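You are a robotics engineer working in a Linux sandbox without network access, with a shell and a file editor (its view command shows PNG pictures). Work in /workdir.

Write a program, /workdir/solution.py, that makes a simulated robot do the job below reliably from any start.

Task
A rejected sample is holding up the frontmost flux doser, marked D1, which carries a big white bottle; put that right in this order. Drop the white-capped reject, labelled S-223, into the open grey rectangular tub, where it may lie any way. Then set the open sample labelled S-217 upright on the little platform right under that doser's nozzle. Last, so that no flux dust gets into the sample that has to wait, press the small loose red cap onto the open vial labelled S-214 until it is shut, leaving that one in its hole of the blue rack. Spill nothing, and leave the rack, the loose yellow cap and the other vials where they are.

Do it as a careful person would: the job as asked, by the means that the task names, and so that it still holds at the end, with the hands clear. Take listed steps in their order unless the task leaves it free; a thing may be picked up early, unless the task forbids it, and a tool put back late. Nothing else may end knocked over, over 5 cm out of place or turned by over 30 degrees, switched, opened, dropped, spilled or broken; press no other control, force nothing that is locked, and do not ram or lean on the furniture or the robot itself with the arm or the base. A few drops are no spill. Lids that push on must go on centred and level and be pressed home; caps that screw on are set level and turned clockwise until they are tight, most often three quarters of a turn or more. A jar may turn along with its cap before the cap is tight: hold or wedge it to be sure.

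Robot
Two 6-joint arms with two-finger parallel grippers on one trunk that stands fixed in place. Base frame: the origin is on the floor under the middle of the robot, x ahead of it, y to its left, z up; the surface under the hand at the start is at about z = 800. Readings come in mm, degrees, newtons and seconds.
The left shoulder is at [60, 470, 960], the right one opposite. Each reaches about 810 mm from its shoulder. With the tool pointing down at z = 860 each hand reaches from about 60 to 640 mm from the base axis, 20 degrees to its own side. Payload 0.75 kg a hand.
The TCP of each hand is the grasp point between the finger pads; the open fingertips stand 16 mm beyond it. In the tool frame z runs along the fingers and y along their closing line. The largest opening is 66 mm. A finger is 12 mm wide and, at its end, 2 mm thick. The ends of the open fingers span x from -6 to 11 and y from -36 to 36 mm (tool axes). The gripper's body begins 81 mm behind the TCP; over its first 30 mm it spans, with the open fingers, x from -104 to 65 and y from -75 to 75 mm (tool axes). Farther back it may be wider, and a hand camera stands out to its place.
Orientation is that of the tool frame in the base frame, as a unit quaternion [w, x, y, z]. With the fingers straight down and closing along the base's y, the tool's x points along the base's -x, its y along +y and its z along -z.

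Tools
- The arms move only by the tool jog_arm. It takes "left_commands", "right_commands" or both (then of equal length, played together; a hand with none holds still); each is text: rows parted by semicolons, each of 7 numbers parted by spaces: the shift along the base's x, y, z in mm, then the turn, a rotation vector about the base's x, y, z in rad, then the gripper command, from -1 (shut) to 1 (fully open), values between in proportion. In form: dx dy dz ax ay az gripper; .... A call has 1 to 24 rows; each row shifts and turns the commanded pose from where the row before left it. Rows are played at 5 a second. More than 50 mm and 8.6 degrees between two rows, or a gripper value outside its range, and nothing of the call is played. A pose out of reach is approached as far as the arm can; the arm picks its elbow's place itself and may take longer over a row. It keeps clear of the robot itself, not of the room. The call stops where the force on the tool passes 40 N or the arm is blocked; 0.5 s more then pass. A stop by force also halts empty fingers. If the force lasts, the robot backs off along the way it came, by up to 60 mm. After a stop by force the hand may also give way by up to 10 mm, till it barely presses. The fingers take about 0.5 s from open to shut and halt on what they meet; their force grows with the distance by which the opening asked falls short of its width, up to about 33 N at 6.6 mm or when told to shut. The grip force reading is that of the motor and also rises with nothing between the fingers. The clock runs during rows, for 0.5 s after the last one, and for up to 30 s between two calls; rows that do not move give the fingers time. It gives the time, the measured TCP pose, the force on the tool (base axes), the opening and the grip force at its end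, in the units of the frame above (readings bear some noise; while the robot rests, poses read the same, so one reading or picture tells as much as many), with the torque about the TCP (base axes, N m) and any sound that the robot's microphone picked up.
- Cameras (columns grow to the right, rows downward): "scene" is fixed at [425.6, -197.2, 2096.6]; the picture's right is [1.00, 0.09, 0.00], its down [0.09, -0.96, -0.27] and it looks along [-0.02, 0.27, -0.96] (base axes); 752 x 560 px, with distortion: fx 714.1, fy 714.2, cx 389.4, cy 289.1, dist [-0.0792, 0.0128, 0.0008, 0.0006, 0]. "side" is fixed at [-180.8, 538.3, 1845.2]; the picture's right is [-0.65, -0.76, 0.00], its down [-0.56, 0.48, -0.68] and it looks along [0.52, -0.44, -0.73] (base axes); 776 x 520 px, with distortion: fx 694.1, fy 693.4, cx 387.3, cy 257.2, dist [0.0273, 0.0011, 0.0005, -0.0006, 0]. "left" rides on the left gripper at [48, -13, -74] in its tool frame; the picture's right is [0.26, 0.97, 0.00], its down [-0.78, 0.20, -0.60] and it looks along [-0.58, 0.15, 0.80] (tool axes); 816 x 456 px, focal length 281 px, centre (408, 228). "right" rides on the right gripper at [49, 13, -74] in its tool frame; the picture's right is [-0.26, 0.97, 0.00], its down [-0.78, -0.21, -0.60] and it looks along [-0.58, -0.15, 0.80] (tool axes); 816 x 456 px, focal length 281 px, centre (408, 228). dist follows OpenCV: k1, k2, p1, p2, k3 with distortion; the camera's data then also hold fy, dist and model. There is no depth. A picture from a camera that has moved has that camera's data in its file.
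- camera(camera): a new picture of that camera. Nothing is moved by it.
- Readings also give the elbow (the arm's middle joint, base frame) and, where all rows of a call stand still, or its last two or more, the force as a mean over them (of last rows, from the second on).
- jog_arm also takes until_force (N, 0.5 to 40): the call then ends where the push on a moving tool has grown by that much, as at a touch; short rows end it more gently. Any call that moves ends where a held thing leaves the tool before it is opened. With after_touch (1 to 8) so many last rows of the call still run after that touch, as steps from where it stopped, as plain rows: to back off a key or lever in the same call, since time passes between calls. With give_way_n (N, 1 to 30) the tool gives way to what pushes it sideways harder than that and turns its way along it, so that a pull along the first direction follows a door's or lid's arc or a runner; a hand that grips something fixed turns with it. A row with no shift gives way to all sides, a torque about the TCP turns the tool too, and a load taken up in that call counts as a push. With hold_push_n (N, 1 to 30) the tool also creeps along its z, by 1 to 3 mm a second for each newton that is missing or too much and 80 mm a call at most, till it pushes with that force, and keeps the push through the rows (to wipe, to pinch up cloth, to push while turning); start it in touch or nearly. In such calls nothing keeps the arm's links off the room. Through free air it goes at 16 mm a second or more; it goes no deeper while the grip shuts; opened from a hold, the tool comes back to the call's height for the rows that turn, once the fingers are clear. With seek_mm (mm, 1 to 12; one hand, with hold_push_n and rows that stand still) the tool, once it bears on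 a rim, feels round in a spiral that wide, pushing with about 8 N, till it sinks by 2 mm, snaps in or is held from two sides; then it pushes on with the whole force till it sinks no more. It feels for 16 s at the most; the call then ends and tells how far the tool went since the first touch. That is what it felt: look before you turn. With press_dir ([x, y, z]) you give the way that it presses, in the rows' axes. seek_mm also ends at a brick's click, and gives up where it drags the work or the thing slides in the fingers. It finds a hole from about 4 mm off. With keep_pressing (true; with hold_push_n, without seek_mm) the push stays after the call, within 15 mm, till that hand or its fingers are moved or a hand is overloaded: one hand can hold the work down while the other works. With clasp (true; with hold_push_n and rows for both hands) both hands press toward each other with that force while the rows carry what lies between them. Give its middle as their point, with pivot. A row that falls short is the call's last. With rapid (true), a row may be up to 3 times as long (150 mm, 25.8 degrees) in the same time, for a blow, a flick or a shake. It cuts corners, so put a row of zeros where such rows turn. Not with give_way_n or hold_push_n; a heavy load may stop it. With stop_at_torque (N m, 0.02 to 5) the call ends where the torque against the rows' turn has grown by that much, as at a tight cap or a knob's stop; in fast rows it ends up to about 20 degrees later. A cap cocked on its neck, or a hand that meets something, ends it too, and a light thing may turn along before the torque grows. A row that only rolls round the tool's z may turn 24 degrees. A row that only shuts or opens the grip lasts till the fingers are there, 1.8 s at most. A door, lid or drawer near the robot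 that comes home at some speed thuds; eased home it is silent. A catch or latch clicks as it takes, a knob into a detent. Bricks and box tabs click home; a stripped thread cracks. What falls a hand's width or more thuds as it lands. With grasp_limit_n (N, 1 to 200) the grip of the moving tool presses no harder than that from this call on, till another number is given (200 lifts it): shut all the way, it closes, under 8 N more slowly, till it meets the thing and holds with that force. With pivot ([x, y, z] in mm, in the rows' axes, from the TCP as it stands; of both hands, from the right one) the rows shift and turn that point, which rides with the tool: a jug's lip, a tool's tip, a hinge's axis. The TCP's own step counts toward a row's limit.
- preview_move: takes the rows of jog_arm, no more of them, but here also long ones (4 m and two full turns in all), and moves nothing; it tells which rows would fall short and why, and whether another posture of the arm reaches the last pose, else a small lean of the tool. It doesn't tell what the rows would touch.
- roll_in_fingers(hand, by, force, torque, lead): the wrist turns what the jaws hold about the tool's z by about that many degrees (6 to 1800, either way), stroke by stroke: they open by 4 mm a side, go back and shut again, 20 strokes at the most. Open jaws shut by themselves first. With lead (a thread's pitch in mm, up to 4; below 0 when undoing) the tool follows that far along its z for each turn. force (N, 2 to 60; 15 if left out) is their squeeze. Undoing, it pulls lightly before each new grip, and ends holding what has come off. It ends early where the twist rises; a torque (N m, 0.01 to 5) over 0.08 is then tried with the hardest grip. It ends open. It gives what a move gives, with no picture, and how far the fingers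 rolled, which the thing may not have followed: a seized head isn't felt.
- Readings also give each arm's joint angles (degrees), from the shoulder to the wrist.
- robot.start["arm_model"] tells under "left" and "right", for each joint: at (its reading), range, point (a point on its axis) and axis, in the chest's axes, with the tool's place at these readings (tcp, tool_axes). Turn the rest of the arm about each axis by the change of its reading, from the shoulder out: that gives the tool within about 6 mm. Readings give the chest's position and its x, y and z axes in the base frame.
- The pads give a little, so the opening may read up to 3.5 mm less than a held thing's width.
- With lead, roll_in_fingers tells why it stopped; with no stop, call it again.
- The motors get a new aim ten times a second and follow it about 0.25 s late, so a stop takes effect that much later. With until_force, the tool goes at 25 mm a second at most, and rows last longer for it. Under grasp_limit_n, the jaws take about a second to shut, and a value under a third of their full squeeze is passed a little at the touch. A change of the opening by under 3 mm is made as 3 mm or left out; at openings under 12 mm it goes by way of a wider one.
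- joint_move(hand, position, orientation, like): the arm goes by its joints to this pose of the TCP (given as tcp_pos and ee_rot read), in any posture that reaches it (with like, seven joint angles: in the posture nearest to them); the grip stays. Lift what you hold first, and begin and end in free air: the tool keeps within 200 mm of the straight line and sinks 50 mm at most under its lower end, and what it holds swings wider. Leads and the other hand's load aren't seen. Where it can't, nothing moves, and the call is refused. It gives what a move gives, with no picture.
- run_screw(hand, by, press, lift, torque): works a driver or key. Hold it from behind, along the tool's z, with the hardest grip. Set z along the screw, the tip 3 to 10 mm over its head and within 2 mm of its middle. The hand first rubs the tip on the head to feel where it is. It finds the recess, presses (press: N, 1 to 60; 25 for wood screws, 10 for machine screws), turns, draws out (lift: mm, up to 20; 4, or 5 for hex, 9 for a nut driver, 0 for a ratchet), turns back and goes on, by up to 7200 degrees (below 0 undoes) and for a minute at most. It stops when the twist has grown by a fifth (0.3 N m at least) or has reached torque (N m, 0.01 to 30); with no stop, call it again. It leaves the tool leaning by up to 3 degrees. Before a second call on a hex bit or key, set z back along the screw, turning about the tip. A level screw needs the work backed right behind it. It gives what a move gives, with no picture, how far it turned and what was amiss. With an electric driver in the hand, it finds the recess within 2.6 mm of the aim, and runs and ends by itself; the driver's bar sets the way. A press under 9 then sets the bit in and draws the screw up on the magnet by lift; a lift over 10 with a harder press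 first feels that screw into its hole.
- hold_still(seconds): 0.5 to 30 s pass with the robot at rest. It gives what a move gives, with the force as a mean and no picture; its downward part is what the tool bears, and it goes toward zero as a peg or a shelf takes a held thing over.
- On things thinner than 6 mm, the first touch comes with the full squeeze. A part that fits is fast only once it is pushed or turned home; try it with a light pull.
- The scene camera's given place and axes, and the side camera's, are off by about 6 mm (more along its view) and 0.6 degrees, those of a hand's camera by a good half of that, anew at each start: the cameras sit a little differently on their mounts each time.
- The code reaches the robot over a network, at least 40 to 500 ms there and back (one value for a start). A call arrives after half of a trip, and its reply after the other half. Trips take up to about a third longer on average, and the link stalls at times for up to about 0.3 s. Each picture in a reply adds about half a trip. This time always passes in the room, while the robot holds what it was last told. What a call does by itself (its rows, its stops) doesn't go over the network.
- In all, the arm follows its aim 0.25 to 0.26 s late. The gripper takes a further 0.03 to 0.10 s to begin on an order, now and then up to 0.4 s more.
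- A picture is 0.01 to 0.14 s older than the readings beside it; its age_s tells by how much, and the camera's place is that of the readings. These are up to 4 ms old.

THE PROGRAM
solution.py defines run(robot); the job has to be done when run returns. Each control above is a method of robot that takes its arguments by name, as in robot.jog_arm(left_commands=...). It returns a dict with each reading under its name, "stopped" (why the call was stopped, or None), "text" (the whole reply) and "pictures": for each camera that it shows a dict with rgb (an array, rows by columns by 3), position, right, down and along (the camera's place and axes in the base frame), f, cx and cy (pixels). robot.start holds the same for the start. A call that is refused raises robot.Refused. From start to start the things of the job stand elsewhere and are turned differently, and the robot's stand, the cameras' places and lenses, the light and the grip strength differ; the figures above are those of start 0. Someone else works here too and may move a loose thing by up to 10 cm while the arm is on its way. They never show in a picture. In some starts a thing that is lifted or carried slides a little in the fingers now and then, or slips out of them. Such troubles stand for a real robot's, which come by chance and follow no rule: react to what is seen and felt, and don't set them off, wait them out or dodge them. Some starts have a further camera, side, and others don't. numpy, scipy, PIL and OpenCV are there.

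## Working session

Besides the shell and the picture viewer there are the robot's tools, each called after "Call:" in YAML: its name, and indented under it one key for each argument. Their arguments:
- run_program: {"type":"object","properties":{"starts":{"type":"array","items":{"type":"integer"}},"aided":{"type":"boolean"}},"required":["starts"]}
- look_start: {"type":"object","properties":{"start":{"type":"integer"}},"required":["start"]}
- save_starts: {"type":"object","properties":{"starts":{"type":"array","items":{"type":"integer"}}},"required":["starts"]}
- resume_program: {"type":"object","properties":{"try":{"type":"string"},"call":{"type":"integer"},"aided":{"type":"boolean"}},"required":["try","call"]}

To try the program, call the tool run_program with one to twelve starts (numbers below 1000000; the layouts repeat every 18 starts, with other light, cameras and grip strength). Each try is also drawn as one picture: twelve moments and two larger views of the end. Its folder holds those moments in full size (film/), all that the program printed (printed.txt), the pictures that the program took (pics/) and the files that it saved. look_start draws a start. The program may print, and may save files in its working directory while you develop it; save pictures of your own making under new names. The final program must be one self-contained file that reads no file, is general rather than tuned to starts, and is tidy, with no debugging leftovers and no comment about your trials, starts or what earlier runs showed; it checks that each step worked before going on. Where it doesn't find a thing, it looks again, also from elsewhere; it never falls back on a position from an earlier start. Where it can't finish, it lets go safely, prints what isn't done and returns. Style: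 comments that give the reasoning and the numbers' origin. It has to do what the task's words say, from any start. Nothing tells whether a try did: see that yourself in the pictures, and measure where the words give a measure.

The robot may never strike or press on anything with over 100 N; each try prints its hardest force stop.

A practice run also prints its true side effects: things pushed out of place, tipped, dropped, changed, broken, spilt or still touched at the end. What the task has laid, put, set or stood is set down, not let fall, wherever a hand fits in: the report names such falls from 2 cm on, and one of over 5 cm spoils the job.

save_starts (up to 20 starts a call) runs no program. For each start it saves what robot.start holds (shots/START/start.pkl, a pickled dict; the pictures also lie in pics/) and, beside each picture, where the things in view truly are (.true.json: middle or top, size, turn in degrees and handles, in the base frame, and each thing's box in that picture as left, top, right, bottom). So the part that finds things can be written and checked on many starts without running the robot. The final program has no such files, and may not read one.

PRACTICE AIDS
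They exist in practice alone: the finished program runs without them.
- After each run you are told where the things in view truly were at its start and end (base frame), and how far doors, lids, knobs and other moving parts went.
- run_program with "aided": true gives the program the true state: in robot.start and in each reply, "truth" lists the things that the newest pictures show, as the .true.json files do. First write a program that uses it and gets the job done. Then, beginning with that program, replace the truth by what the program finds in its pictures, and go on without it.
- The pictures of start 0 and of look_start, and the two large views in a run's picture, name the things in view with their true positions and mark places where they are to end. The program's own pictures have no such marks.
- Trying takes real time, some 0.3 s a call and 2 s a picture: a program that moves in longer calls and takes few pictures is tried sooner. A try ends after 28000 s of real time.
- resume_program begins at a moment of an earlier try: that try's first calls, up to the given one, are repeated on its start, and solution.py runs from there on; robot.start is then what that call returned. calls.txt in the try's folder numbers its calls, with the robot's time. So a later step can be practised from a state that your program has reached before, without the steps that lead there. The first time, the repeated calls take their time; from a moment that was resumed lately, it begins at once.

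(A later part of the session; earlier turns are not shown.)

```bash
cd /workdir && cat src/d_arm.py src/y_main.py src/z_debug.py
```

```text
# ---------------------------------------------------------------------------
# The arms
# ---------------------------------------------------------------------------
# A pose is (x, y, z, azimuth, pitch) in mm and degrees: the TCP, the compass direction in
# which the fingers lean, and how far they point down. They always close on the level.
def pose_of(point, azimuth, pitch):
    return np.r_[point, azimuth, pitch].astype(float)


def shifted(pose, by):
    return pose + np.r_[by, 0, 0]


def tool_axes(pose):
    return about(2, np.radians(pose[..., 3])) @ about(1, np.radians(pose[..., 4] + 90))


def between(a, b, mm, degrees):
    """Poses from just after a up to b, in steps no longer than these."""
    n = int(max(np.linalg.norm((b - a)[:3]) / mm, np.hypot(*(b - a)[3:]) / degrees)) + 1
    return a + (b - a) * np.arange(1, n + 1)[:, None] / n


class Linkage:
    """One arm's geometry, taken from the robot's own arm model.

    Joints, in radians: base, shoulder, elbow, forearm roll, wrist pitch, wrist roll.
    """

    def __init__(self, start, hand):
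        model = start["arm_model"][hand]
        points = np.array(model["point"], float)
        self.shoulder = np.array(start["chest position"]) + points[1]
        self.upper = np.linalg.norm(points[3] - points[1])
        self.fore = np.linalg.norm(points[5] - points[3])
        self.hand = np.linalg.norm(np.array(model["tcp"]) - points[5])

    def forward(self, q):
        """(elbow, wrist, TCP, tool axes) for joints q."""
        base = about(2, q[..., 0])
        elbow = self.shoulder + (base @ about(1, q[..., 1]))[..., 2] * self.upper
        forearm = base @ about(1, q[..., 1] + q[..., 2] - np.pi / 2)
        wrist = elbow + forearm[..., 0] * self.fore
        axes = forearm @ about(0, q[..., 3]) @ about(1, q[..., 4]) @ about(0, q[..., 5]) @ about(1, np.pi / 2)
        return elbow, wrist, wrist + axes[..., 2] * self.hand, axes

    def inverse(self, tcp, axes):
        """Joints with the elbow up and the wrist bent forward; the elbow is straight beyond reach."""
        w = tcp - axes[..., 2] * self.hand - self.shoulder
        d = np.linalg.norm(w, axis=-1)
        a, b = self.upper, self.fore
        base = np.arctan2(w[..., 1], w[..., 0])
        shoulder = np.arccos(w[..., 2] / d) - np.arccos(np.clip((a * a + d * d - b * b) / (2 * a * d), -1, 1))
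        elbow = np.pi - np.arccos(np.clip((a * a + b * b - d * d) / (2 * a * b), -1, 1))
        forearm = about(2, base) @ about(1, shoulder + elbow - np.pi / 2)
        m = np.swapaxes(forearm, -1, -2) @ axes @ about(1, -np.pi / 2)
        return np.stack([base, shoulder, elbow, np.arctan2(m[..., 1, 0], -m[..., 2, 0]),
                         np.arccos(np.clip(m[..., 0, 0], -1, 1)), np.arctan2(m[..., 0, 1], m[..., 0, 2])], -1)

    @staticmethod
    def slack(q):
        """Degrees left to the nearest joint limit, to a straight elbow or to a straight wrist."""
        low, high = (-150, -80, 14, -170, 14, -170), (150, 78, 160, 170, 121, 170)
        q = np.degrees(q)
        return np.minimum(q - low, high - q).min(-1)


def hand_hull(gap):
    """Points on the hand's outside in tool axes: (body, fingers). The sizes are those of the
    robot's description, and for the parts behind it as measured in the fixed cameras."""
    rail = grid([-26, 30], span(75, 18.75), [-108, -76])
    wrist = grid([-25, 25], [-32, 0, 32], [-215, -190, -165, -140, -115])
    bracket = np.array([(x, y, z) for y in (-23, 0, 23)
                        for x, z in ((-88, -92), (-106, -112), (-106, -132), (-75, -150), (-55, -112))])
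    camera = grid([40, 65], [-26, 0, 26], [-95, -72])
    fingers = np.array([(x * side, (gap / 2 + y) * hand, z) for side in (-1, 1) for hand in (-1, 1)
                        for x, y, z in ((6, 2, 16), (11, 7, -6), (19, 15, -32), (28, 24, -58), (28, 0, -58))])
    return np.r_[rail, wrist, bracket, camera], fingers


class Room:
    """The obstacles, as upright boxes."""

    def __init__(self, machine):
        self.boxes = {}
        for k, (x0, x1, y0, y1, *z) in enumerate(FIXED_BOXES):
            z0, z1 = z if len(z) == 2 else (BENCH_Z, z[0])
            middle = machine.to_world([(x0 + x1) / 2, (y0 + y1) / 2, 0])
            self.put(k, middle, machine.yaw, x1 - x0, y1 - y0, z1, z0)

    def put(self, name, middle, yaw, length, width, top, bottom=BENCH_Z):
        self.boxes[name] = (at_height(middle, (top + bottom) / 2), about(2, np.radians(yaw)),
                            np.array([length, width, top - bottom]) / 2)

    def distance(self, points, ignore=()):
        nearest = np.full(points.shape[:-1], np.inf)
        flat = points.reshape(-1, 3)
        low, high = flat.min(0), flat.max(0)
        for name, (middle, turn, half) in self.boxes.items():
            extent = np.abs(turn) @ half + 120  # farther boxes do not matter
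            if name in ignore or (middle + extent < low).any() or (middle - extent > high).any():
                continue
            over = np.abs((points - middle) @ turn) - half
            outside = np.sqrt((np.maximum(over, 0) ** 2).sum(-1))
            nearest = np.minimum(nearest, outside + np.minimum(over.max(-1), 0))
        return np.minimum(nearest, 120)


class Stuck(Exception):
    """A step cannot be done."""


class Arm:
    # The joints' friction leaves each joint behind its command. Rows: moving down (-) and up (+)
    # in angle; in degrees, as measured in slow steps. The shoulder's share when it lifts the arm
    # grows with the reach, and is added in lag().
    LAG = np.radians([[-0.15, 0.0, -0.7, -0.1, -0.4, -0.1], [0.3, -0.05, 0.0, 0.3, 0.1, 0.3]])
    LIFT_LAG = np.radians(0.0048)  # per mm of reach
    OPEN = 66.0

    def __init__(self, robot, hand):
        self.robot, self.hand = robot, hand
        self.link = Linkage(robot.start, hand)
        # What the hand's camera has shown of the readings' error: true = turn @ read, read + shift.
        self.turn, self.shift = np.eye(3), np.zeros(3)
        self.learnt = np.zeros((2, 6))
        self.rising = np.ones(6, int)
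        self.opening = self.OPEN
        self.load = np.zeros((0, 3))  # points on a held thing, in tool axes
        self.read(robot.start)
        self.command = self.q.copy()
        y = self.axes[:, 1]
        self.pose = pose_of(self.tcp, bearing(y) - 90, 90)

    def read(self, reply):
        w, x, y, z = reply[self.hand + "_ee_rot"]
        self.read_tcp = np.array(reply[self.hand + "_tcp_pos"], float)
        self.read_axes = Rotation.from_quat([x, y, z, w]).as_matrix()
        self.q = self.link.inverse(self.read_tcp, self.read_axes)
        self.gap = reply[self.hand + "_finger_gap"]
        self.force = np.array(reply[self.hand + "_wrist_force"], float)
        self.reply = reply  # DBG

    @property
    def tcp(self):
        return self.read_tcp + self.shift

    @property
    def axes(self):
        return self.turn @ self.read_axes

    def joints(self, poses):
        return self.link.inverse(poses[..., :3] - self.shift, self.turn.T @ tool_axes(poses))

    # --- planning ---

    def clearance(self, room, poses, ignore=(), fingers=True, gap=None):
        """For each pose, the least distance of arm, hand and load from the obstacles;
        negative where the arm cannot take the pose."""
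        q = self.joints(poses)
        elbow, wrist = (p + self.shift for p in self.link.forward(q)[:2])
        # Balls along the links: (share of the link, radius).
        upper, fore = np.array([(0.5, 30), (0.75, 30), (1, 52)]), np.array(
            [(0.15, 48), (0.3, 42), (0.45, 22), (0.6, 22), (0.72, 34), (0.86, 38), (1, 38)])
        balls = np.concatenate([a[..., None, :] + (b - a)[..., None, :] * parts[:, :1] for a, b, parts in
                                ((self.link.shoulder + 0 * elbow, elbow, upper), (elbow, wrist, fore))], -2)
        body, tips = hand_hull(max(self.gap, self.opening) if gap is None else gap)
        hull = np.r_[body, tips, self.load] if fingers else body
        hull = poses[..., None, :3] + hull @ np.swapaxes(tool_axes(poses), -1, -2)
        radii = np.r_[upper[:, 1], fore[:, 1], np.zeros(hull.shape[-2])]
        points = np.concatenate([balls, hull], -2)
        free = room.distance(points, ignore)
        if "bench" not in ignore:
            free = np.minimum(free, points[..., 2] - BENCH_Z)
        slack = self.link.slack(q)
        return np.where(slack < 0, slack - 50, (free - radii).min(-1))

    def route(self, room, goal, margin=40.0):
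        """Corners of a short way to the goal that keeps the margin where it can."""
        start = self.pose
        ends = np.minimum(self.clearance(room, np.array([start, goal])), margin)

        def cost(a, b):
            poses = between(a, b, 15, 5)
            # Near either end no more room can be asked for than there is at that end.
            wanted = np.minimum(margin, np.minimum(*(room_there - 2 + 0.25 * np.linalg.norm(poses[:, :3] - end[:3], axis=1)
                                                     for room_there, end in zip(ends, (start, goal)))))
            free = self.clearance(room, poses)
            jumps = np.abs(np.diff(self.joints(np.r_[[a], poses]), axis=0)).max() > 0.6
            if jumps or (free < np.minimum(wanted, 12)).any() or (free < -50).any():
                return np.inf
            return len(poses) + (np.maximum(wanted - free, 0) ** 2).sum() / 25

        direct = cost(start, goal)
        if direct < len(between(start, goal, 15, 5)) + 2:
            return [goal]
        # Otherwise search a graph of free poses scattered round both ends, and above them.
        random = np.random.default_rng(0)
        nodes = start + (goal - start) * random.choice([0, 0, 0.25, 0.5, 0.75, 1, 1], (900, 1))
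        size = random.uniform(0.1, 1, (900, 1))
        nodes += size * random.uniform([-220, -220, -30, -50, -25], [120, 220, 380, 50, 25], (900, 5))
        if len(self.load):  # a load keeps its lean
            nodes[:, 4] = np.clip(nodes[:, 4], *sorted((start[4], goal[4])))
        raised = [shifted(end, UP * h) for end in (start, goal) for h in (50, 100, 170)]
        nodes = np.r_[raised, nodes]
        nodes = np.r_[[start, goal], nodes[self.clearance(room, nodes) > 0.7 * margin][:130]]
        # Edges start at their bare length and are only checked once a shortest way uses them.
        steps = np.abs(nodes[:, None] - nodes)
        costs = np.maximum(np.linalg.norm(steps[..., :3], axis=2) / 15, np.hypot(steps[..., 3], steps[..., 4]) / 5)
        costs += np.maximum(np.abs(self.joints(nodes)[:, None] - self.joints(nodes)).max(2) - 3.3, 0) * 1e3 + 1
        checked = {}
        best = (direct, [goal])
        for _ in range(1500):
            before = dijkstra(costs, indices=0, return_predecessors=True)[1]
            way = [1]
            while way[0] > 0:
                way.insert(0, before[way[0]])
            if way[0] < 0:
                break
            edges = list(zip(way, way[1:]))
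            if sum(costs[e] for e in edges) * 1.25 >= best[0]:
                break
            for i, j in edges:
                if (i, j) not in checked:
                    checked[i, j] = costs[i, j] = cost(nodes[i], nodes[j]) + 1
            total = sum(costs[e] for e in edges)
            if total < best[0]:
                best = (total, list(nodes[way[1:]]))
        if not np.isfinite(best[0]):
            raise Stuck("the %s arm finds no free way" % self.hand)
        return best[1]

    # --- moving ---

    def lag(self, q, rising):
        lag = (self.LAG + self.learnt)[rising, np.arange(6)]
        if not rising[1]:
            lag[1] -= self.LIFT_LAG * apart(self.link.forward(q)[2], self.link.shoulder)
        return lag

    def send(self, commands, **options):
        """Play these joint commands as rows of jog_arm. Returns why it was stopped, or None."""
        grip = 2 * self.opening / self.OPEN - 1
        rows, last = [], self.command
        for q in commands:
            (p0, p1), (r0, r1) = self.link.forward(np.array([last, q]))[2:]
            shift, turn = p1 - p0, Rotation.from_matrix(r1 @ r0.T).as_rotvec()
            n = int(max(np.linalg.norm(shift) / 48, np.linalg.norm(turn) / 0.145)) + 1  # the limits of a row
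            text = " ".join("%.5f" % v for v in (*shift / n, *turn / n, grip))
            rows += [(text, last + (q - last) * (k + 1) / n) for k in range(n)]
            last = q
        for k in range(0, len(rows), 24):
            call = rows[k:k + 24]
            reply = self.robot.jog_arm(**{self.hand + "_commands": ";".join(text for text, _ in call)}, **options)
            self.read(reply)
            self.command = call[-1][1]
            if reply["stopped"]:
                note("stopped", reply["stopped"], reply["text"][:200])  # DBG
                self.command = self.q.copy()
                return reply["stopped"]
        return None

    def follow(self, poses, learn=True):
        """Go through these poses with each joint's command led by its lag."""
        path = self.joints(np.asarray(poses))
        commands, last, began = [], self.q, self.q
        since = self.q.copy()  # where each joint last turned back
        for q in path:
            moves = np.abs(q - last) > 0.0008
            rising = np.where(moves, q > last, self.rising).astype(int)
            since = np.where(rising != self.rising, last, since)
            if rising[1] != self.rising[1] and not commands:
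                commands.append(last + self.lag(last, rising))  # take up the shoulder's play first
            self.rising, last = rising, np.where(moves, q, last)
            commands.append(q + self.lag(q, rising))
        stopped = self.send(commands)
        self.pose = np.array(poses[-1], float)
        if stopped:
            return stopped
        if learn:
            # What a joint still lacks, its lag that way was short of.
            told = np.abs(path[-1] - since) > 0.0008
            self.learnt[self.rising, np.arange(6)] += np.where(told, path[-1] - self.q, 0) * 0.8
            self.learnt = np.clip(self.learnt, -0.03, 0.03)
        note("   follow", self.hand, self.pose, "err", self.tcp - self.pose[:3], "lag", np.degrees(self.command - self.q), self.rising, "F", self.force)  # DBG
        return None

    def slide(self, goal, step=12.0, learn=True):
        """A straight move."""
        return self.follow(between(self.pose, goal, step, step / 4), learn)

    def settle(self, tolerance=1.0, tries=6):
        """Close in on the present pose. Returns the distance that is left."""
        for _ in range(tries):
            if np.linalg.norm(self.tcp - self.pose[:3]) < tolerance:
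                break
            self.follow([self.pose])
        return float(np.linalg.norm(self.tcp - self.pose[:3]))

    def travel(self, room, goal, step=30.0):
        poses, last = [], self.pose
        for corner in self.route(room, goal):
            poses += list(between(last, corner, step, step / 4)) + [corner]  # the pause keeps the corner sharp
            last = corner
        return self.follow(poses)

    def grip(self, opening, wait=3, **options):
        self.opening = opening
        return self.send([self.command] * wait, **options)


def run(robot):
    scene = Picture(robot.start["pictures"]["scene"])
    m = find_machine(scene); room = Room(m)
    pl=m.to_world(grid(np.arange(-520,-40,3),np.arange(-850,150,3),[912]));pl=pl[m.free_bench(pl,25)]
    sc,tub,tyaw=find_tub(scene,pl); room.put('tub',tub,tyaw,85,70,912)
    pl=m.to_world(grid(np.arange(-520,-40,2),np.arange(-430,150,2),[862]));pl=pl[m.free_bench(pl,10)]
    vial=find_rims(scene,pl,1)[0][1]
    a = Arm(robot,'left')
    def look(tag):
        r=robot.camera(camera='left'); p=Picture(r['pictures']['left'])
        C=p.true_turn(m.yaw)
        if C is not None: a.turn=C
        note(tag,'turn',None if C is None else np.degrees(Rotation.from_matrix(C).as_rotvec()))
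        p.pos=a.tcp+a.turn@(p.pos-a.read_tcp); p.axes=a.turn@p.axes
        keep(tag,p,a,m)
        return p
    def fix(tag,reach,parts):
        p=look(tag); sh,pl=find_doser(p,m.origin,reach,parts); a.shift=a.shift+m.origin-pl
        note(tag,sh,'off',pl-m.origin,'shift',a.shift,'tcp',m.to_own(a.tcp))
    az=25;P=22
    g=pose_of(m.to_world([0,0,SEAT_Z+38])-heading(az)*3,az,P)
    a.travel(room,shifted(g,-heading(az+15)*110+UP*10)+[0,0,0,10,0])
    fix('far',36,('cup','nozzle','cap'))
    for gap in (44,22,0,66):
        a.grip(gap,4); look('gap%d'%gap); note(a.gap)
    a.slide(shifted(g,-heading(az)*45)); a.settle()
    fix('near',10,('cup','nozzle','cap'))
    a.slide(shifted(g,-heading(az)*10)); a.settle()
    fix('near2',8,('cup','nozzle','cap'))
    a.slide(g); a.settle()
    fix('at',8,('cup','nozzle'))
    a.grip(0,5); note('gap',a.gap,a.reply['left_gripper_force'],a.tcp-g[:3])
    fix('held',8,('cup','nozzle'))
    a.slide(shifted(g,UP*14),6); a.slide(shifted(g,UP*19.5),6); a.settle(1.2,2)
    fix('lifted',8,('cup','nozzle'))
    for d in (12,26,45):
        a.slide(shifted(g,UP*19.5-heading(az)*d),6)
    fix('out',8,('cup','nozzle'))
    a.slide(shifted(g,UP*25-heading(az+15)*110)+[0,0,0,10,0])
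    az2=bearing(tub-a.link.shoulder)+40
    h=pose_of(at_height(tub,1000)-heading(az2)*10,az2,55)
    a.travel(room,h); look('tub_hover'); 
    keep('scene',Picture(robot.camera(camera='scene')['pictures']['scene']),a,m)
    a.slide(pose_of(at_height(tub,975),az2,35)); look('tub_hover2')
    a.slide(pose_of(at_height(tub,932),az2,35)); a.settle(3); look('tub_low')
    a.grip(66,4)
    a.slide(pose_of(at_height(tub,980),az2,50));a.slide(pose_of(at_height(tub,980),az2,85)); look('tub_after')
    az3=-10
    v=pose_of(at_height(vial,BENCH_Z+42)-heading(az3)*3,az3,P)
    a.travel(room,pose_of(at_height(vial,930)-heading(az3)*40,az3,60)); look('vial_hi')
    a.slide(pose_of(at_height(vial,900)-heading(az3)*50,az3,40)); look('vial_mid')
    a.slide(shifted(v,-heading(az3)*45+UP*20)); look('vial_lo')
    a.slide(shifted(v,-heading(az3)*35));a.settle(); look('vial_lo2')
    a.slide(v);a.settle(); look('vial_at')
    a.grip(0,5); note('gap',a.gap); look('vial_held')
    a.slide(shifted(v,UP*30)); look('vial_up30')
    a.slide(shifted(v,UP*110)); look('vial_up110')
    a.travel(room,shifted(g,UP*25-heading(az+15)*110)+[0,0,0,10,0]); fix('far2',14,('cup','nozzle'))
    a.slide(shifted(g,UP*25-heading(az)*45));a.settle(); fix('near3',8,('cup','nozzle'))
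    a.slide(shifted(g,UP*25));a.settle(); fix('over',8,('cup','nozzle'))


np.set_printoptions(precision=1, suppress=True, linewidth=220)
def note(*a):
    print(*[("%.2f" % x) if isinstance(x, float) else x for x in a])
import pickle
_n=[0]
def keep(tag,p,arm=None,machine=None,**extra):
    _n[0]+=1
    d=dict(jpg=cv2.imencode('.png',p.rgb)[1],position=p.pos,right=p.axes[:,0],down=p.axes[:,1],along=p.axes[:,2],f=p.focal[0],fy=p.focal[1],cx=p.centre[0],cy=p.centre[1],dist=p.dist,**extra)
    if arm is not None: d.update(tcp=arm.tcp,axes=arm.axes,gap=arm.gap,shift=arm.shift,turn=arm.turn,hand=arm.hand,pose=arm.pose)
    if machine is not None: d.update(origin=machine.origin,yaw=machine.yaw)
    pickle.dump(d,open('k%03d_%s.pkl'%(_n[0],tag),'wb'))
```

```bash
cd /workdir && cat tools/dev.py tools/common.py tools/build.py tools/mont.py
```

```text
import sys,time,glob,pickle,os; sys.path.insert(0,'/workdir/tools'); sys.path.insert(0,'/workdir')
from common import *
from solution import *
def kept(f):
    d=pickle.load(open(f,'rb')); d['rgb']=cv2.imdecode(d['jpg'],1); return Picture(d),d
def shown(p,gamma=.7): return ((p.rgb[...,::-1]/255.)**gamma*255).astype(np.uint8).copy()
def draw(p,items,k=1,box=None,gamma=.7):
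    im=shown(p,gamma); x0=y0=0
    if box: x0,y0,x1,y1=box; im=im[y0:y1,x0:x1]
    im=cv2.resize(im,None,fx=k,fy=k,interpolation=cv2.INTER_CUBIC)
    for j,pts in enumerate(items):
        for u in p.project(pts).reshape(-1,2):
            c=((u-[x0,y0]+.5)*k-.5)
            if np.abs(c).max()<5000: cv2.circle(im,tuple((c*16).astype(int)),16,[(0,0,255),(255,0,255),(0,255,255),(255,128,0)][j%4],-1,cv2.LINE_AA,4)
    return im
def last(n=1): return sorted(glob.glob('/workdir/runs/*'))[-n]
import sys, cv2, numpy as np, pickle, json, glob
from scipy.spatial.transform import Rotation as Rot
sys.path.insert(0,'/workdir/tools')
from mont import mont
from crop import proj, truth, crop
np.set_printoptions(precision=1,suppress=True,linewidth=180)
def start(s): return pickle.load(open(f'/workdir/shots/{s}/start.pkl','rb'))
def D(s): return np.array([t for t in truth(s) if t['name']=='first doser stand'][0]['top'])*[1,1,0]
def ray(p,uv):
    uv=np.atleast_2d(np.array(uv,float))
    K=np.array([[p['f'],0,p['cx']],[0,p.get('fy',p['f']),p['cy']],[0,0,1]])
    n=cv2.undistortPoints(uv[:,None],K,np.array(p.get('dist',np.zeros(5)),float))[:,0]
    return n[:,:1]*np.array(p['right'])+n[:,1:]*np.array(p['down'])+np.array(p['along'])
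def onz(p,uv,z):
    r=ray(p,uv); o=np.array(p['position']); return o+r*((z-o[2])/r[:,2:])
def ortho(p,z,x0,x1,y0,y1,res=1.0):
    xs=np.arange(x1,x0,-res);ys=np.arange(y1,y0,-res)
    Y,X=np.meshgrid(ys,xs)
    uv=proj(p,np.c_[X.ravel(),Y.ravel(),np.full(X.size,z)]).astype(np.float32).reshape(X.shape+(2,))
    return cv2.remap(p['rgb'],uv[...,0],uv[...,1],cv2.INTER_CUBIC)
import glob,sys,re
final='final' in sys.argv
fs=sorted(glob.glob('/workdir/src/[a-y]_*.py'))+([] if final else sorted(glob.glob('/workdir/src/z_*.py')))
t=''.join(open(f).read() for f in fs)
if final: t=''.join(l for l in t.splitlines(True) if '# DBG' not in l)
open('/workdir/solution.py','w').write(t)
import sys, cv2, numpy as np
def mont(ims, cols, scale=1.0, labels=None):
    ims=[cv2.resize(i,None,fx=scale,fy=scale,interpolation=cv2.INTER_AREA if scale<1 else cv2.INTER_CUBIC) if scale!=1 else i.copy() for i in ims]
    h=max(i.shape[0] for i in ims); w=max(i.shape[1] for i in ims)
    rows=(len(ims)+cols-1)//cols
    out=np.zeros((rows*h,cols*w,3),np.uint8)
    for k,i in enumerate(ims):
        if labels: cv2.putText(i,str(labels[k]),(4,16),0,0.55,(0,255,255),2)
        out[k//cols*h:k//cols*h+i.shape[0],k%cols*w:k%cols*w+i.shape[1]]=i
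    return out
if __name__=='__main__':
    out,cols,scale=sys.argv[1],int(sys.argv[2]),float(sys.argv[3])
    fs=sys.argv[4:]
    cv2.imwrite(out,mont([cv2.imread(f) for f in fs],cols,scale,[f.split('/')[-3]+'/'+f.split('/')[-1][:-4] if f.count('/')>1 else f for f in fs]))
```

Call:
run_program:
  starts: [9]

```text
start 9: the program ran to its end; ended at 114 s after 98 calls; force stops 0; side effects: none; picture: runs/006_start9/film.png
truly, at the start (base frame, mm): rejected sample vial middle [706.0, 320.0, 1026.0], turned -90.0 degrees; reject tub middle [381.0, 31.0, 856.0], turned 42.0 degrees; sample vial middle [294.0, 177.0, 831.0], turned -43.0 degrees; first doser stand top [706.0, 320.0, 995.0], turned -90.0 degrees; sample vial middle [423.0, -172.0, 835.0], turned -90.0 degrees; front mixer cup middle [481.0, 433.0, 1206.0], turned to 0.0 degrees (shut 0.0, open 360.0); front mixer clamp middle [471.0, 434.0, 1268.0], turned to 0.0 degrees (shut 0.0, open 155.0); front clamp shoe middle [471.0, 453.0, 1273.0], slid to -0.0 (shut 0.0, open 4.0); jar lid middle [437.0, -475.0, 859.0], turned -90.0 degrees; jar lid middle [437.0, -390.0, 859.0], turned -90.0 degrees; limestone jar middle [437.0, -475.0, 831.0], turned -90.0 degrees; iron ore jar middle [437.0, -390.0, 831.0], turned -90.0 degrees; vial cap middle [423.0, -256.0, 865.0], turned -90.0 degrees; vial cap middle [350.0, -300.0, 804.0], turned -90.0 degrees; dosed sample vial middle [423.0, -256.0, 835.0], turned -90.0 degrees; sample spoon middle [472.0, -565.0, 807.0], turned 0.0 degrees
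truly, at the end (base frame, mm): rejected sample vial middle [363.0, 30.0, 835.0], turned -125.0 degrees; reject tub middle [380.0, 29.0, 856.0], turned 42.0 degrees; sample vial middle [294.0, 177.0, 831.0], turned -43.0 degrees; first doser stand top [706.0, 320.0, 995.0], turned -90.0 degrees; sample vial middle [423.0, -172.0, 835.0], turned -90.0 degrees; dosing cap middle [706.0, 320.0, 1286.0], turned -90.0 degrees; front mixer cup middle [481.0, 433.0, 1206.0], turned to 0.0 degrees (shut 0.0, open 360.0); main switch middle [610.0, 210.0, 859.0], turned to 90.0 degrees (shut 0.0, open 90.0); dosing cap middle [855.0, 310.0, 1286.0], turned -90.0 degrees; reset switch middle [521.0, 278.0, 860.0], turned to 60.0 degrees (shut 0.0, open 60.0); extraction switch middle [529.0, 210.0, 860.0], turned to 60.0 degrees (shut 0.0, open 60.0); front mixer clamp middle [471.0, 434.0, 1268.0], turned to 0.0 degrees (shut 0.0, open 155.0); front clamp shoe middle [471.0, 453.0, 1273.0], slid to -0.0 (shut 0.0, open 4.0); jar lid middle [437.0, -475.0, 859.0], turned -90.0 degrees; doser dial middle [529.0, 142.0, 860.0], turned to 0.0 degrees (shut 0.0, open 135.0); jar lid middle [437.0, -390.0, 859.0], turned -90.0 degrees
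truly, parts that move: front mixer cup turns from 0 (shut) to 360 (open) degrees: 0 at the start, 0 to 0 on the way, 0 at the end; front mixer clamp turns from 0 (shut) to 155 (open) degrees: 0 at the start, 0 to 0 on the way, 0 at the end; front clamp shoe slides from 0 (shut) to 4 (open) mm: -0 at the start, -0 to -0 on the way, -0 at the end; main switch turns from 0 (shut) to 90 (open) degrees: 90 at the start, 90 to 90 on the way, 90 at the end; extraction switch turns from 0 (shut) to 60 (open) degrees: 60 at the start, 60 to 60 on the way, 60 at the end; reset switch turns from 0 (shut) to 60 (open) degrees: 60 at the start, 60 to 60 on the way, 60 at the end; doser dial turns from 0 (shut) to 135 (open) degrees: 0 at the start, 0 to 0 on the way, 0 at the end; grams dial turns from 0 (shut) to 100 (open) degrees: 0 at the start, 0 to 0 on the way, 0 at the end
52.1 1058.    35.    22. ] err [-21.   20.4  13.8] lag [ 2.   6.4 -5.3  1.5 -3.4 -1.3] [1 1 0 0 1 1] F [-16.   12.2  -3.4]
far2 turn [ 1.4  1.  -2.5]
far2 0.37 off [ 0.2 -1.7  1.3] shift [16.   7.1  0.8] tcp [-107.5  -51.3 1070.6]
   follow left [ 674.3  303.7 1058.    25.    22. ] err [-16.6  15.6  30.9] lag [ 1.8  3.9 -3.9  2.4 -3.8 -2.2] [1 0 1 1 0 1] F [ 17.2 -11.4   1.3]
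   follow left [ 674.3  303.7 1058.    25.    22. ] err [-19.8  -3.2  32. ] lag [ 1.6  6.2 -4.3  2.5 -4.3 -2.9] [0 1 0 1 0 0] F [-14.4   9.6  -3. ]
   follow left [ 674.3  303.7 1058.    25.    22. ] err [-14.3  10.8  30.5] lag [ 1.9  6.  -4.3  2.6 -3.9 -2.8] [1 1 0 1 0 0] F [ 3.7 -3.5  4.3]
   follow left [ 674.3  303.7 1058.    25.    22. ] err [-14.   11.7  29. ] lag [ 1.8  6.  -4.4  2.6 -3.8 -2.8] [1 1 0 1 0 0] F [ 6.  -4.9  4.1]
   follow left [ 674.3  303.7 1058.    25.    22. ] err [-14.6  10.   28.9] lag [ 1.4  6.  -4.5  2.4 -3.8 -2.6] [0 1 0 1 0 0] F [-0.9  0.5  1.5]
   follow left [ 674.3  303.7 1058.    25.    22. ] err [-13.8  11.8  28.7] lag [ 1.7  6.  -4.6  2.5 -3.6 -2.5] [1 1 0 1 0 0] F [ 1.8 -3.2  2.5]
   follow left [ 674.3  303.7 1058.    25.    22. ] err [-14.1  10.8  28.6] lag [ 1.4  6.  -4.6  2.4 -3.7 -2.5] [0 1 0 1 0 0] F [-10.7   7.8  -1.4]
near3 turn [ 1.6  0.6 -2.6]
near3 0.24 off [ 1.3  2.4 -1.4] shift [14.8  4.7  2.1] tcp [ -58.7  -12.6 1087.9]
   follow left [ 715.1  322.8 1058.    25.    22. ] err [-17.6  16.   27.4] lag [ 1.4  7.  -6.7  1.3 -3.6 -0.9] [1 1 0 0 0 1] F [-17.7   7.4  -3.1]
   follow left [ 715.1  322.8 1058.    25.    22. ] err [-16.4  14.6  27.5] lag [ 1.   7.  -6.7  1.3 -3.  -0.7] [0 1 0 0 0 1] F [-6.   2.   1.2]
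   follow left [ 715.1  322.8 1058.    25.    22. ] err [-16.9  11.   26.8] lag [ 1.1  6.8 -6.6  1.2 -3.1 -0.5] [0 1 0 0 0 1] F [-18.   10.1  -4.4]
   follow left [ 715.1  322.8 1058.    25.    22. ] err [-17.   10.   27.4] lag [ 1.   6.9 -6.4  1.7 -3.  -1.4] [0 1 0 0 0 1] F [-18.5  10.1  -3.5]
   follow left [ 715.1  322.8 1058.    25.    22. ] err [-16.1  10.7  30. ] lag [ 1.1  6.7 -6.   1.7 -3.3 -1.5] [0 1 0 1 0 0] F [0.  0.1 2.8]
   follow left [ 715.1  322.8 1058.    25.    22. ] err [-16.5  10.1  28.9] lag [ 1.1  6.8 -6.3  1.4 -3.2 -1.2] [0 1 0 0 0 1] F [-10.9   6.1  -1.4]
   follow left [ 715.1  322.8 1058.    25.    22. ] err [-16.6   9.4  28.9] lag [ 1.1  6.8 -6.3  1.3 -3.  -1.4] [0 1 0 0 0 1] F [-14.    8.7  -2.8]
over turn [ 1.6  0.5 -2.5]
over 0.12 off [-1.7  0.7  3.9] shift [16.5  4.  -1.7] tcp [ -17.7    7.2 1083.1]
```

```bash
cd /workdir && cut -c1-200 runs/006_start9/printed.txt; ls runs/006_start9
```

```text
   follow left [ 630.8  252.1 1043.    35.    22. ] err [-2.1  0.4 -1. ] lag [ 0.5  0.4 -2.  -0.4  0.2  1.1] [1 1 0 1 1 1] F [-15.9  12.6  -2.2]
far turn [ 1.5  0.9 -2.7]
far 0.74 off [-16.3  -8.5  -1.3] shift [16.3  8.5  1.3] tcp [ -72.   -64.1 1043.3]
gap44 turn [ 1.5  0.9 -2.8]
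44.00
gap22 turn [ 1.4  0.9 -2.5]
22.00
gap0 turn [ 1.4  0.9 -2.5]
0.00
gap66 turn [ 1.5  0.9 -2.8]
65.80
   follow left [ 674.3  303.7 1033.    25.    22. ] err [-2.   2.1  4.7] lag [ 0.4 -2.2 -0.6 -0.3 -0.5  0.8] [1 0 1 1 0 1] F [ 18.1 -12.6  -1.4]
   follow left [ 674.3  303.7 1033.    25.    22. ] err [ 1.1 -3.9  1.6] lag [ 0.2 -0.1 -1.1 -0.9 -0.7  0.9] [0 1 0 0 0 0] F [-16.3   9.4  -0.8]
   follow left [ 674.3  303.7 1033.    25.    22. ] err [ 1.3 -1.4 -0.6] lag [ 0.4 -2.7 -0.  -0.7 -0.5  0.7] [1 0 1 0 0 1] F [ 18.4 -12.4  -0.9]
   follow left [ 674.3  303.7 1033.    25.    22. ] err [-0.7 -0.1  0.6] lag [ 0.4 -2.4 -0.1 -0.3  0.2  0.5] [1 0 1 0 1 0] F [ 18.7 -11.   -2. ]
near turn [ 1.6  0.6 -2.8]
near 0.67 off [ 0.3  2.8 -0.4] shift [16.   5.7  1.7] tcp [ -44.2  -23.8 1034. ]
   follow left [ 706.   318.5 1033.    25.    22. ] err [ 0.5 -1.   0.4] lag [ 0.4 -0.1 -1.1 -0.6 -0.4  0.7] [1 1 0 0 0 1] F [-18.4   8.7  -1.1]
   follow left [ 706.   318.5 1033.    25.    22. ] err [-0.2  0.2 -3.2] lag [ 0.4 -0.2 -0.5 -0.5  0.3  0.5] [1 1 1 1 1 0] F [ 3.2 -1.7  4.1]
   follow left [ 706.   318.5 1033.    25.    22. ] err [1.9 1.  3.5] lag [ 0.3 -2.7 -0.5 -0.6  0.3  0.5] [1 0 0 0 1 0] F [-1.5  0.6 -6.9]
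   follow left [ 706.   318.5 1033.    25.    22. ] err [0.5 1.9 2.5] lag [ 0.1 -2.8  0.2 -0.5 -0.2  0.2] [0 0 1 0 1 0] F [ 21.  -11.6  -1.4]
   follow left [ 706.   318.5 1033.    25.    22. ] err [0.4 1.4 1.6] lag [-0.  -2.8  0.4 -0.3 -0.6  0.2] [0 0 1 1 0 0] F [ 19.  -10.4  -0.3]
   follow left [ 706.   318.5 1033.    25.    22. ] err [-1.3  0.4 -2.1] lag [-0.1 -2.4 -0.6 -0.4 -0.1  0.5] [0 0 1 1 0 0] F [ 20.9 -10.6  -1.1]
   follow left [ 706.   318.5 1033.    25.    22. ] err [-2.2  1.1 -3.7] lag [-0.   0.2 -1.5 -0.6  0.2  0.8] [0 1 0 0 1 1] F [-17.7  11.3  -2.1]
near2 turn [ 1.6  0.7 -2.5]
near2 0.58 off [2.  1.5 0.2] shift [14.   4.2  1.5] tcp [ -15.9   -6.1 1029.1]
   follow left [ 715.1  322.8 1033.    25.    22. ] err [-0.3  1.9 -0.1] lag [ 0.3  0.1 -1.3 -0.4 -0.5  0.5] [1 1 0 0 0 1] F [-18.3   8.2  -1.2]
   follow left [ 715.1  322.8 1033.    25.    22. ] err [ 1.9 -0.3 -0.3] lag [-0.1 -0.2 -0.7 -0.4 -0.3  0.1] [0 1 0 1 0 0] F [-6.8  3.8  1.5]
   follow left [ 715.1  322.8 1033.    25.    22. ] err [-1.   0.2  1.7] lag [-0.  -2.6 -0.8 -0.9  0.1  0.9] [0 0 1 1 1 0] F [14.2 -6.1 -4.4]
   follow left [ 715.1  322.8 1033.    25.    22. ] err [ 1.3  1.7 -0.8] lag [ 0.1  0.1 -1.5 -0.8  0.2  0.9] [1 1 0 0 0 1] F [-17.1   7.4  -0.5]
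   follow left [ 715.1  322.8 1033.    25.    22. ] err [ 1.3  0.3 -0.7] lag [-0.1 -0.1 -1.3 -1.   0.2  1. ] [0 1 0 0 1 1] F [-18.7  10.2  -1.6]
   follow left [ 715.1  322.8 1033.    25.    22. ] err [0.4 0.5 2. ] lag [-0.2 -2.5 -0.7 -1.   0.3  0.9] [0 0 1 0 1 1] F [18.1 -8.4 -2.9]
   follow left [ 715.1  322.8 1033.    25.    22. ] err [ 0.5  0.  -3.7] lag [-0.2 -0.2 -0.7 -1.   0.3  1.1] [0 1 1 0 1 0] F [-0.7  1.2  2.9]
at turn [ 1.6  0.6 -2.4]
at 0.46 off [ 1.2  1.  -0.4] shift [12.8  3.1  1.9] tcp [  -3.4   -2.3 1029.7]
gap 28.80 24.70 [-1.  -0.7 -4.2]
held turn [ 1.6  0.6 -2.4]
held 0.46 off [ 0.1  0.  -0.4] shift [12.7  3.1  2.3] tcp [  -3.8   -2.1 1029.2]
   follow left [ 715.1  322.8 1047.    25.    22. ] err [ 0.8 -0.1 -1.1] lag [ 0.1 -2.7 -0.9 -0.4  0.4  0.5] [1 0 0 0 1 1] F [ 1.6 -0.8 -8.1]
   follow left [ 715.1  322.8 1052.5   25.    22. ] err [ 0.6  0.5 -0.7] lag [-0.3 -2.7 -1.  -0.5  0.6  0.8] [0 0 0 0 1 1] F [ 1.9  0.8 -7.5]
lifted turn [ 1.6  0.5 -2.6]
lifted 0.39 off [-0.   0.  -0.6] shift [12.7  3.1  2.9] tcp [  -2.1   -0.9 1052.4]
   follow left [ 704.2  317.7 1052.5   25.    22. ] err [ 0.7 -0.1  1.8] lag [-0.3 -2.7 -0.3 -0.4  0.5  0.1] [0 0 1 1 1 0] F [ 24.4 -10.4  -1.1]
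   follow left [ 691.5  311.8 1052.5   25.    22. ] err [ 0.5 -0.1  2.1] lag [-0.2 -2.8  0.1 -0.4  0.2  0.3] [0 0 1 1 1 0] F [20.5 -9.3 -1.5]
   follow left [ 674.3  303.7 1052.5   25.    22. ] err [-1.4 -1.2 -0.1] lag [-0.1 -2.5 -0.3 -0.4  0.2  0.5] [0 0 1 1 1 0] F [20.  -9.6 -0.6]
out turn [ 1.6  0.7 -2.4]
out 0.48 off [-3.4 -2.3  0.9] shift [16.2  5.4  2. ] tcp [ -41.2  -19.8 1051.5]
   follow left [ 630.8  252.1 1058.    35.    22. ] err [-1.2 -0.1 -2.7] lag [ 0.   0.1 -2.  -0.7  0.5  0.9] [0 1 0 0 1 0] F [-15.   14.4  -3.4]
   follow left [ 376.1   39.8 1000.   -13.    55. ] err [-1.7 -3.8  7.5] lag [ 0.5  0.1 -0.6 -0.9 -0.3  1. ] [0 1 0 0 1 1] F [-6.  16.7 -4.2]
tub_hover turn [ 0.6 -0.7 -2.9]
   follow left [385.9  37.5 975.  -13.   35. ] err [ 3.1  3.7 -1.5] lag [-0.  -0.  -0.2 -0.2 -0.4  0.5] [0 1 1 1 0 0] F [ 1.5 -2.1  5.6]
tub_hover2 turn [ 1.3 -0.2 -2.7]
   follow left [385.9  37.5 932.  -13.   35. ] err [-0.9 -0.6  0.4] lag [ 0.3 -0.  -0.2 -0.4 -0.5  0.6] [0 1 1 1 0 0] F [ 1.1 -3.   4.3]
tub_low turn [ 1.5 -0.1 -2.8]
   follow left [385.9  37.5 980.  -13.   50. ] err [-2.8 -2.5 -1.5] lag [ 0.4 -2.2 -1.1 -1.   0.4  1.2] [1 0 0 0 1 1] F [-0.1 -0.5 -7.9]
   follow left [385.9  37.5 980.  -13.   85. ] err [-2.3 -2.3  1.4] lag [ 0.6  0.5 -1.7 -0.7  1.1  0.6] [1 1 0 0 1 1] F [-12.8  18.4  -5.8]
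tub_after turn [-0.6 -0.8 -2.8]
   follow left [260.5 191.6 930.  -10.   60. ] err [-0.4  0.8 -2.3] lag [ 0.4 -1.3 -0.8 -1.   0.   1.4] [0 0 1 1 0 0] F [  3.4 -12.2  -0.8]
vial_hi turn [ 0.4 -0.1 -2.9]
   follow left [250.6 193.4 900.  -10.   40. ] err [2.2 1.9 2.2] lag [ 0.   0.5 -0.1  0.2  0.  -0.1] [0 1 1 1 1 0] F [ 2.  -1.1  4.6]
vial_mid turn [ 1.5  0.5 -2.7]
   follow left [252.6 193.  862.  -10.   22. ] err [-1.2 -0.3  4. ] lag [-0.   2.2 -1.6  1.2  1.3 -1.9] [0 1 0 1 1 0] F [1.3 6.1 6.5]
vial_lo turn [ 2.4  0.5 -1.8]
   follow left [262.4 191.3 842.  -10.   22. ] err [-11.1   1.2  24. ] lag [ 2.8  8.  -1.5  7.7  0.2 -9.7] [1 1 0 1 0 0] F [2.2 6.5 5.6]
   follow left [262.4 191.3 842.  -10.   22. ] err [-4.4  5.9 27.2] lag [ 3.3  7.8 -0.9  7.4  0.1 -9.5] [1 1 1 1 1 0] F [-1.3 -3.7  3. ]
   follow left [262.4 191.3 842.  -10.   22. ] err [-4.1  1.8 27.7] lag [ 3.1  7.8 -1.4  7.4 -0.5 -9.9] [1 1 0 1 0 0] F [-1.6  7.7  5.3]
   follow left [262.4 191.3 842.  -10.   22. ] err [-4.6  3.1 25.5] lag [  3.1   7.9  -0.7   7.9  -0.4 -10.1] [1 1 1 1 0 0] F [ 0.8 -3.5  3.2]
   follow left [262.4 191.3 842.  -10.   22. ] err [-4.6  3.3 25.3] lag [ 3.   7.9 -0.9  7.7 -0.4 -9.9] [1 1 1 1 0 0] F [ 1.  -3.1  2.9]
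   follow left [262.4 191.3 842.  -10.   22. ] err [-4.8  2.8 25.4] lag [  3.1   7.8  -1.3   8.   -0.5 -10. ] [1 1 0 1 0 0] F [0.6 8.3 6.2]
   follow left [262.4 191.3 842.  -10.   22. ] err [-4.7  2.4 25.3] lag [ 3.1  7.8 -0.6  7.8 -0.4 -9.8] [1 1 1 1 0 0] F [ 0.3 -0.6  4.9]
vial_lo2 turn [ 2.4  0.6 -1.8]
   follow left [296.9 185.2 842.  -10.   22. ] err [-22.4   5.3  25.8] lag [ 6.9  8.1 -2.6 10.8 -1.3 -6.7] [1 1 0 1 0 1] F [-4.2  8.5  8.2]
   follow left [296.9 185.2 842.  -10.   22. ] err [-21.6  -1.4  25.3] lag [ 6.6  7.9 -2.5 10.7 -1.2 -7.5] [1 1 0 1 0 0] F [-2.7  8.3  5.7]
   follow left [296.9 185.2 842.  -10.   22. ] err [-21.4  -1.9  25.1] lag [ 6.6  7.9 -2.6 10.4 -1.1 -7.1] [1 1 0 1 0 0] F [-2.3  6.3  4.9]
   follow left [296.9 185.2 842.  -10.   22. ] err [-19.7  -0.9  28.4] lag [ 6.5  7.9 -2.3 10.8 -0.7 -7.6] [1 1 0 1 1 0] F [-0.3  6.4  5. ]
   follow left [296.9 185.2 842.  -10.   22. ] err [-21.6   5.   23. ] lag [ 6.6  7.9 -1.5 11.4 -1.2 -7.3] [1 1 1 1 0 0] F [  4.4 -10.1  -0.5]
   follow left [296.9 185.2 842.  -10.   22. ] err [-21.9  -0.2  24.6] lag [ 6.7  7.9 -2.4 11.3 -1.2 -8. ] [1 1 0 1 0 0] F [-0.8  5.8  1.2]
   follow left [296.9 185.2 842.  -10.   22. ] err [-21.9  -2.2  25. ] lag [ 6.7  7.9 -2.2 11.3 -1.  -8.1] [1 1 0 1 0 0] F [-2.3  7.4  4.1]
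vial_at turn [ 2.4  0.6 -2.1]
gap 0.00
vial_held turn [ 2.4  0.6 -1.4]
   follow left [296.9 185.2 872.  -10.   22. ] err [-21.6   5.8  30.4] lag [ 6.5  6.4 -0.8 11.2 -2.2 -9.1] [1 0 1 0 0 1] F [ 0.9 -1.9 -9.8]
vial_up30 turn [ 2.3  0.5 -2.2]
   follow left [296.9 185.2 952.  -10.   22. ] err [-21.4  -4.8  30.2] lag [ 6.4  5.1  0.9 10.1 -5.1 -9. ] [1 0 0 0 0 1] F [ 0.2 -2.5 -9.1]
vial_up110 turn [ 2.1  0.3 -2.2]
   follow left [ 630.8  252.1 1058.    35.    22. ] err [-21.   20.4  13.8] lag [ 2.   6.4 -5.3  1.5 -3.4 -1.3] [1 1 0 0 1 1] F [-16.   12.2  -3.4]
far2 turn [ 1.4  1.  -2.5]
far2 0.37 off [ 0.2 -1.7  1.3] shift [16.   7.1  0.8] tcp [-107.5  -51.3 1070.6]
   follow left [ 674.3  303.7 1058.    25.    22. ] err [-16.6  15.6  30.9] lag [ 1.8  3.9 -3.9  2.4 -3.8 -2.2] [1 0 1 1 0 1] F [ 17.2 -11.4   1.3]
   follow left [ 674.3  303.7 1058.    25.    22. ] err [-19.8  -3.2  32. ] lag [ 1.6  6.2 -4.3  2.5 -4.3 -2.9] [0 1 0 1 0 0] F [-14.4   9.6  -3. ]
   follow left [ 674.3  303.7 1058.    25.    22. ] err [-14.3  10.8  30.5] lag [ 1.9  6.  -4.3  2.6 -3.9 -2.8] [1 1 0 1 0 0] F [ 3.7 -3.5  4.3]
   follow left [ 674.3  303.7 1058.    25.    22. ] err [-14.   11.7  29. ] lag [ 1.8  6.  -4.4  2.6 -3.8 -2.8] [1 1 0 1 0 0] F [ 6.  -4.9  4.1]
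   follow left [ 674.3  303.7 1058.    25.    22. ] err [-14.6  10.   28.9] lag [ 1.4  6.  -4.5  2.4 -3.8 -2.6] [0 1 0 1 0 0] F [-0.9  0.5  1.5]
   follow left [ 674.3  303.7 1058.    25.    22. ] err [-13.8  11.8  28.7] lag [ 1.7  6.  -4.6  2.5 -3.6 -2.5] [1 1 0 1 0 0] F [ 1.8 -3.2  2.5]
   follow left [ 674.3  303.7 1058.    25.    22. ] err [-14.1  10.8  28.6] lag [ 1.4  6.  -4.6  2.4 -3.7 -2.5] [0 1 0 1 0 0] F [-10.7   7.8  -1.4]
near3 turn [ 1.6  0.6 -2.6]
near3 0.24 off [ 1.3  2.4 -1.4] shift [14.8  4.7  2.1] tcp [ -58.7  -12.6 1087.9]
   follow left [ 715.1  322.8 1058.    25.    22. ] err [-17.6  16.   27.4] lag [ 1.4  7.  -6.7  1.3 -3.6 -0.9] [1 1 0 0 0 1] F [-17.7   7.4  -3.1]
   follow left [ 715.1  322.8 1058.    25.    22. ] err [-16.4  14.6  27.5] lag [ 1.   7.  -6.7  1.3 -3.  -0.7] [0 1 0 0 0 1] F [-6.   2.   1.2]
   follow left [ 715.1  322.8 1058.    25.    22. ] err [-16.9  11.   26.8] lag [ 1.1  6.8 -6.6  1.2 -3.1 -0.5] [0 1 0 0 0 1] F [-18.   10.1  -4.4]
   follow left [ 715.1  322.8 1058.    25.    22. ] err [-17.   10.   27.4] lag [ 1.   6.9 -6.4  1.7 -3.  -1.4] [0 1 0 0 0 1] F [-18.5  10.1  -3.5]
   follow left [ 715.1  322.8 1058.    25.    22. ] err [-16.1  10.7  30. ] lag [ 1.1  6.7 -6.   1.7 -3.3 -1.5] [0 1 0 1 0 0] F [0.  0.1 2.8]
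   follow left [ 715.1  322.8 1058.    25.    22. ] err [-16.5  10.1  28.9] lag [ 1.1  6.8 -6.3  1.4 -3.2 -1.2] [0 1 0 0 0 1] F [-10.9   6.1  -1.4]
   follow left [ 715.1  322.8 1058.    25.    22. ] err [-16.6   9.4  28.9] lag [ 1.1  6.8 -6.3  1.3 -3.  -1.4] [0 1 0 0 0 1] F [-14.    8.7  -2.8]
over turn [ 1.6  0.5 -2.5]
over 0.12 off [-1.7  0.7  3.9] shift [16.5  4.  -1.7] tcp [ -17.7    7.2 1083.1]
calls.txt
film
film.png
k001_far.pkl
k002_gap44.pkl
k003_gap22.pkl
k004_gap0.pkl
k005_gap66.pkl
k006_near.pkl
k007_near2.pkl
k008_at.pkl
k009_held.pkl
k010_lifted.pkl
k011_out.pkl
k012_tub_hover.pkl
k013_scene.pkl
k014_tub_hover2.pkl
k015_tub_low.pkl
k016_tub_after.pkl
k017_vial_hi.pkl
k018_vial_mid.pkl
k019_vial_lo.pkl
k020_vial_lo2.pkl
k021_vial_at.pkl
k022_vial_held.pkl
k023_vial_up30.pkl
k024_vial_up110.pkl
k025_far2.pkl
k026_near3.pkl
k027_over.pkl
pics
printed.txt
solution.py
```

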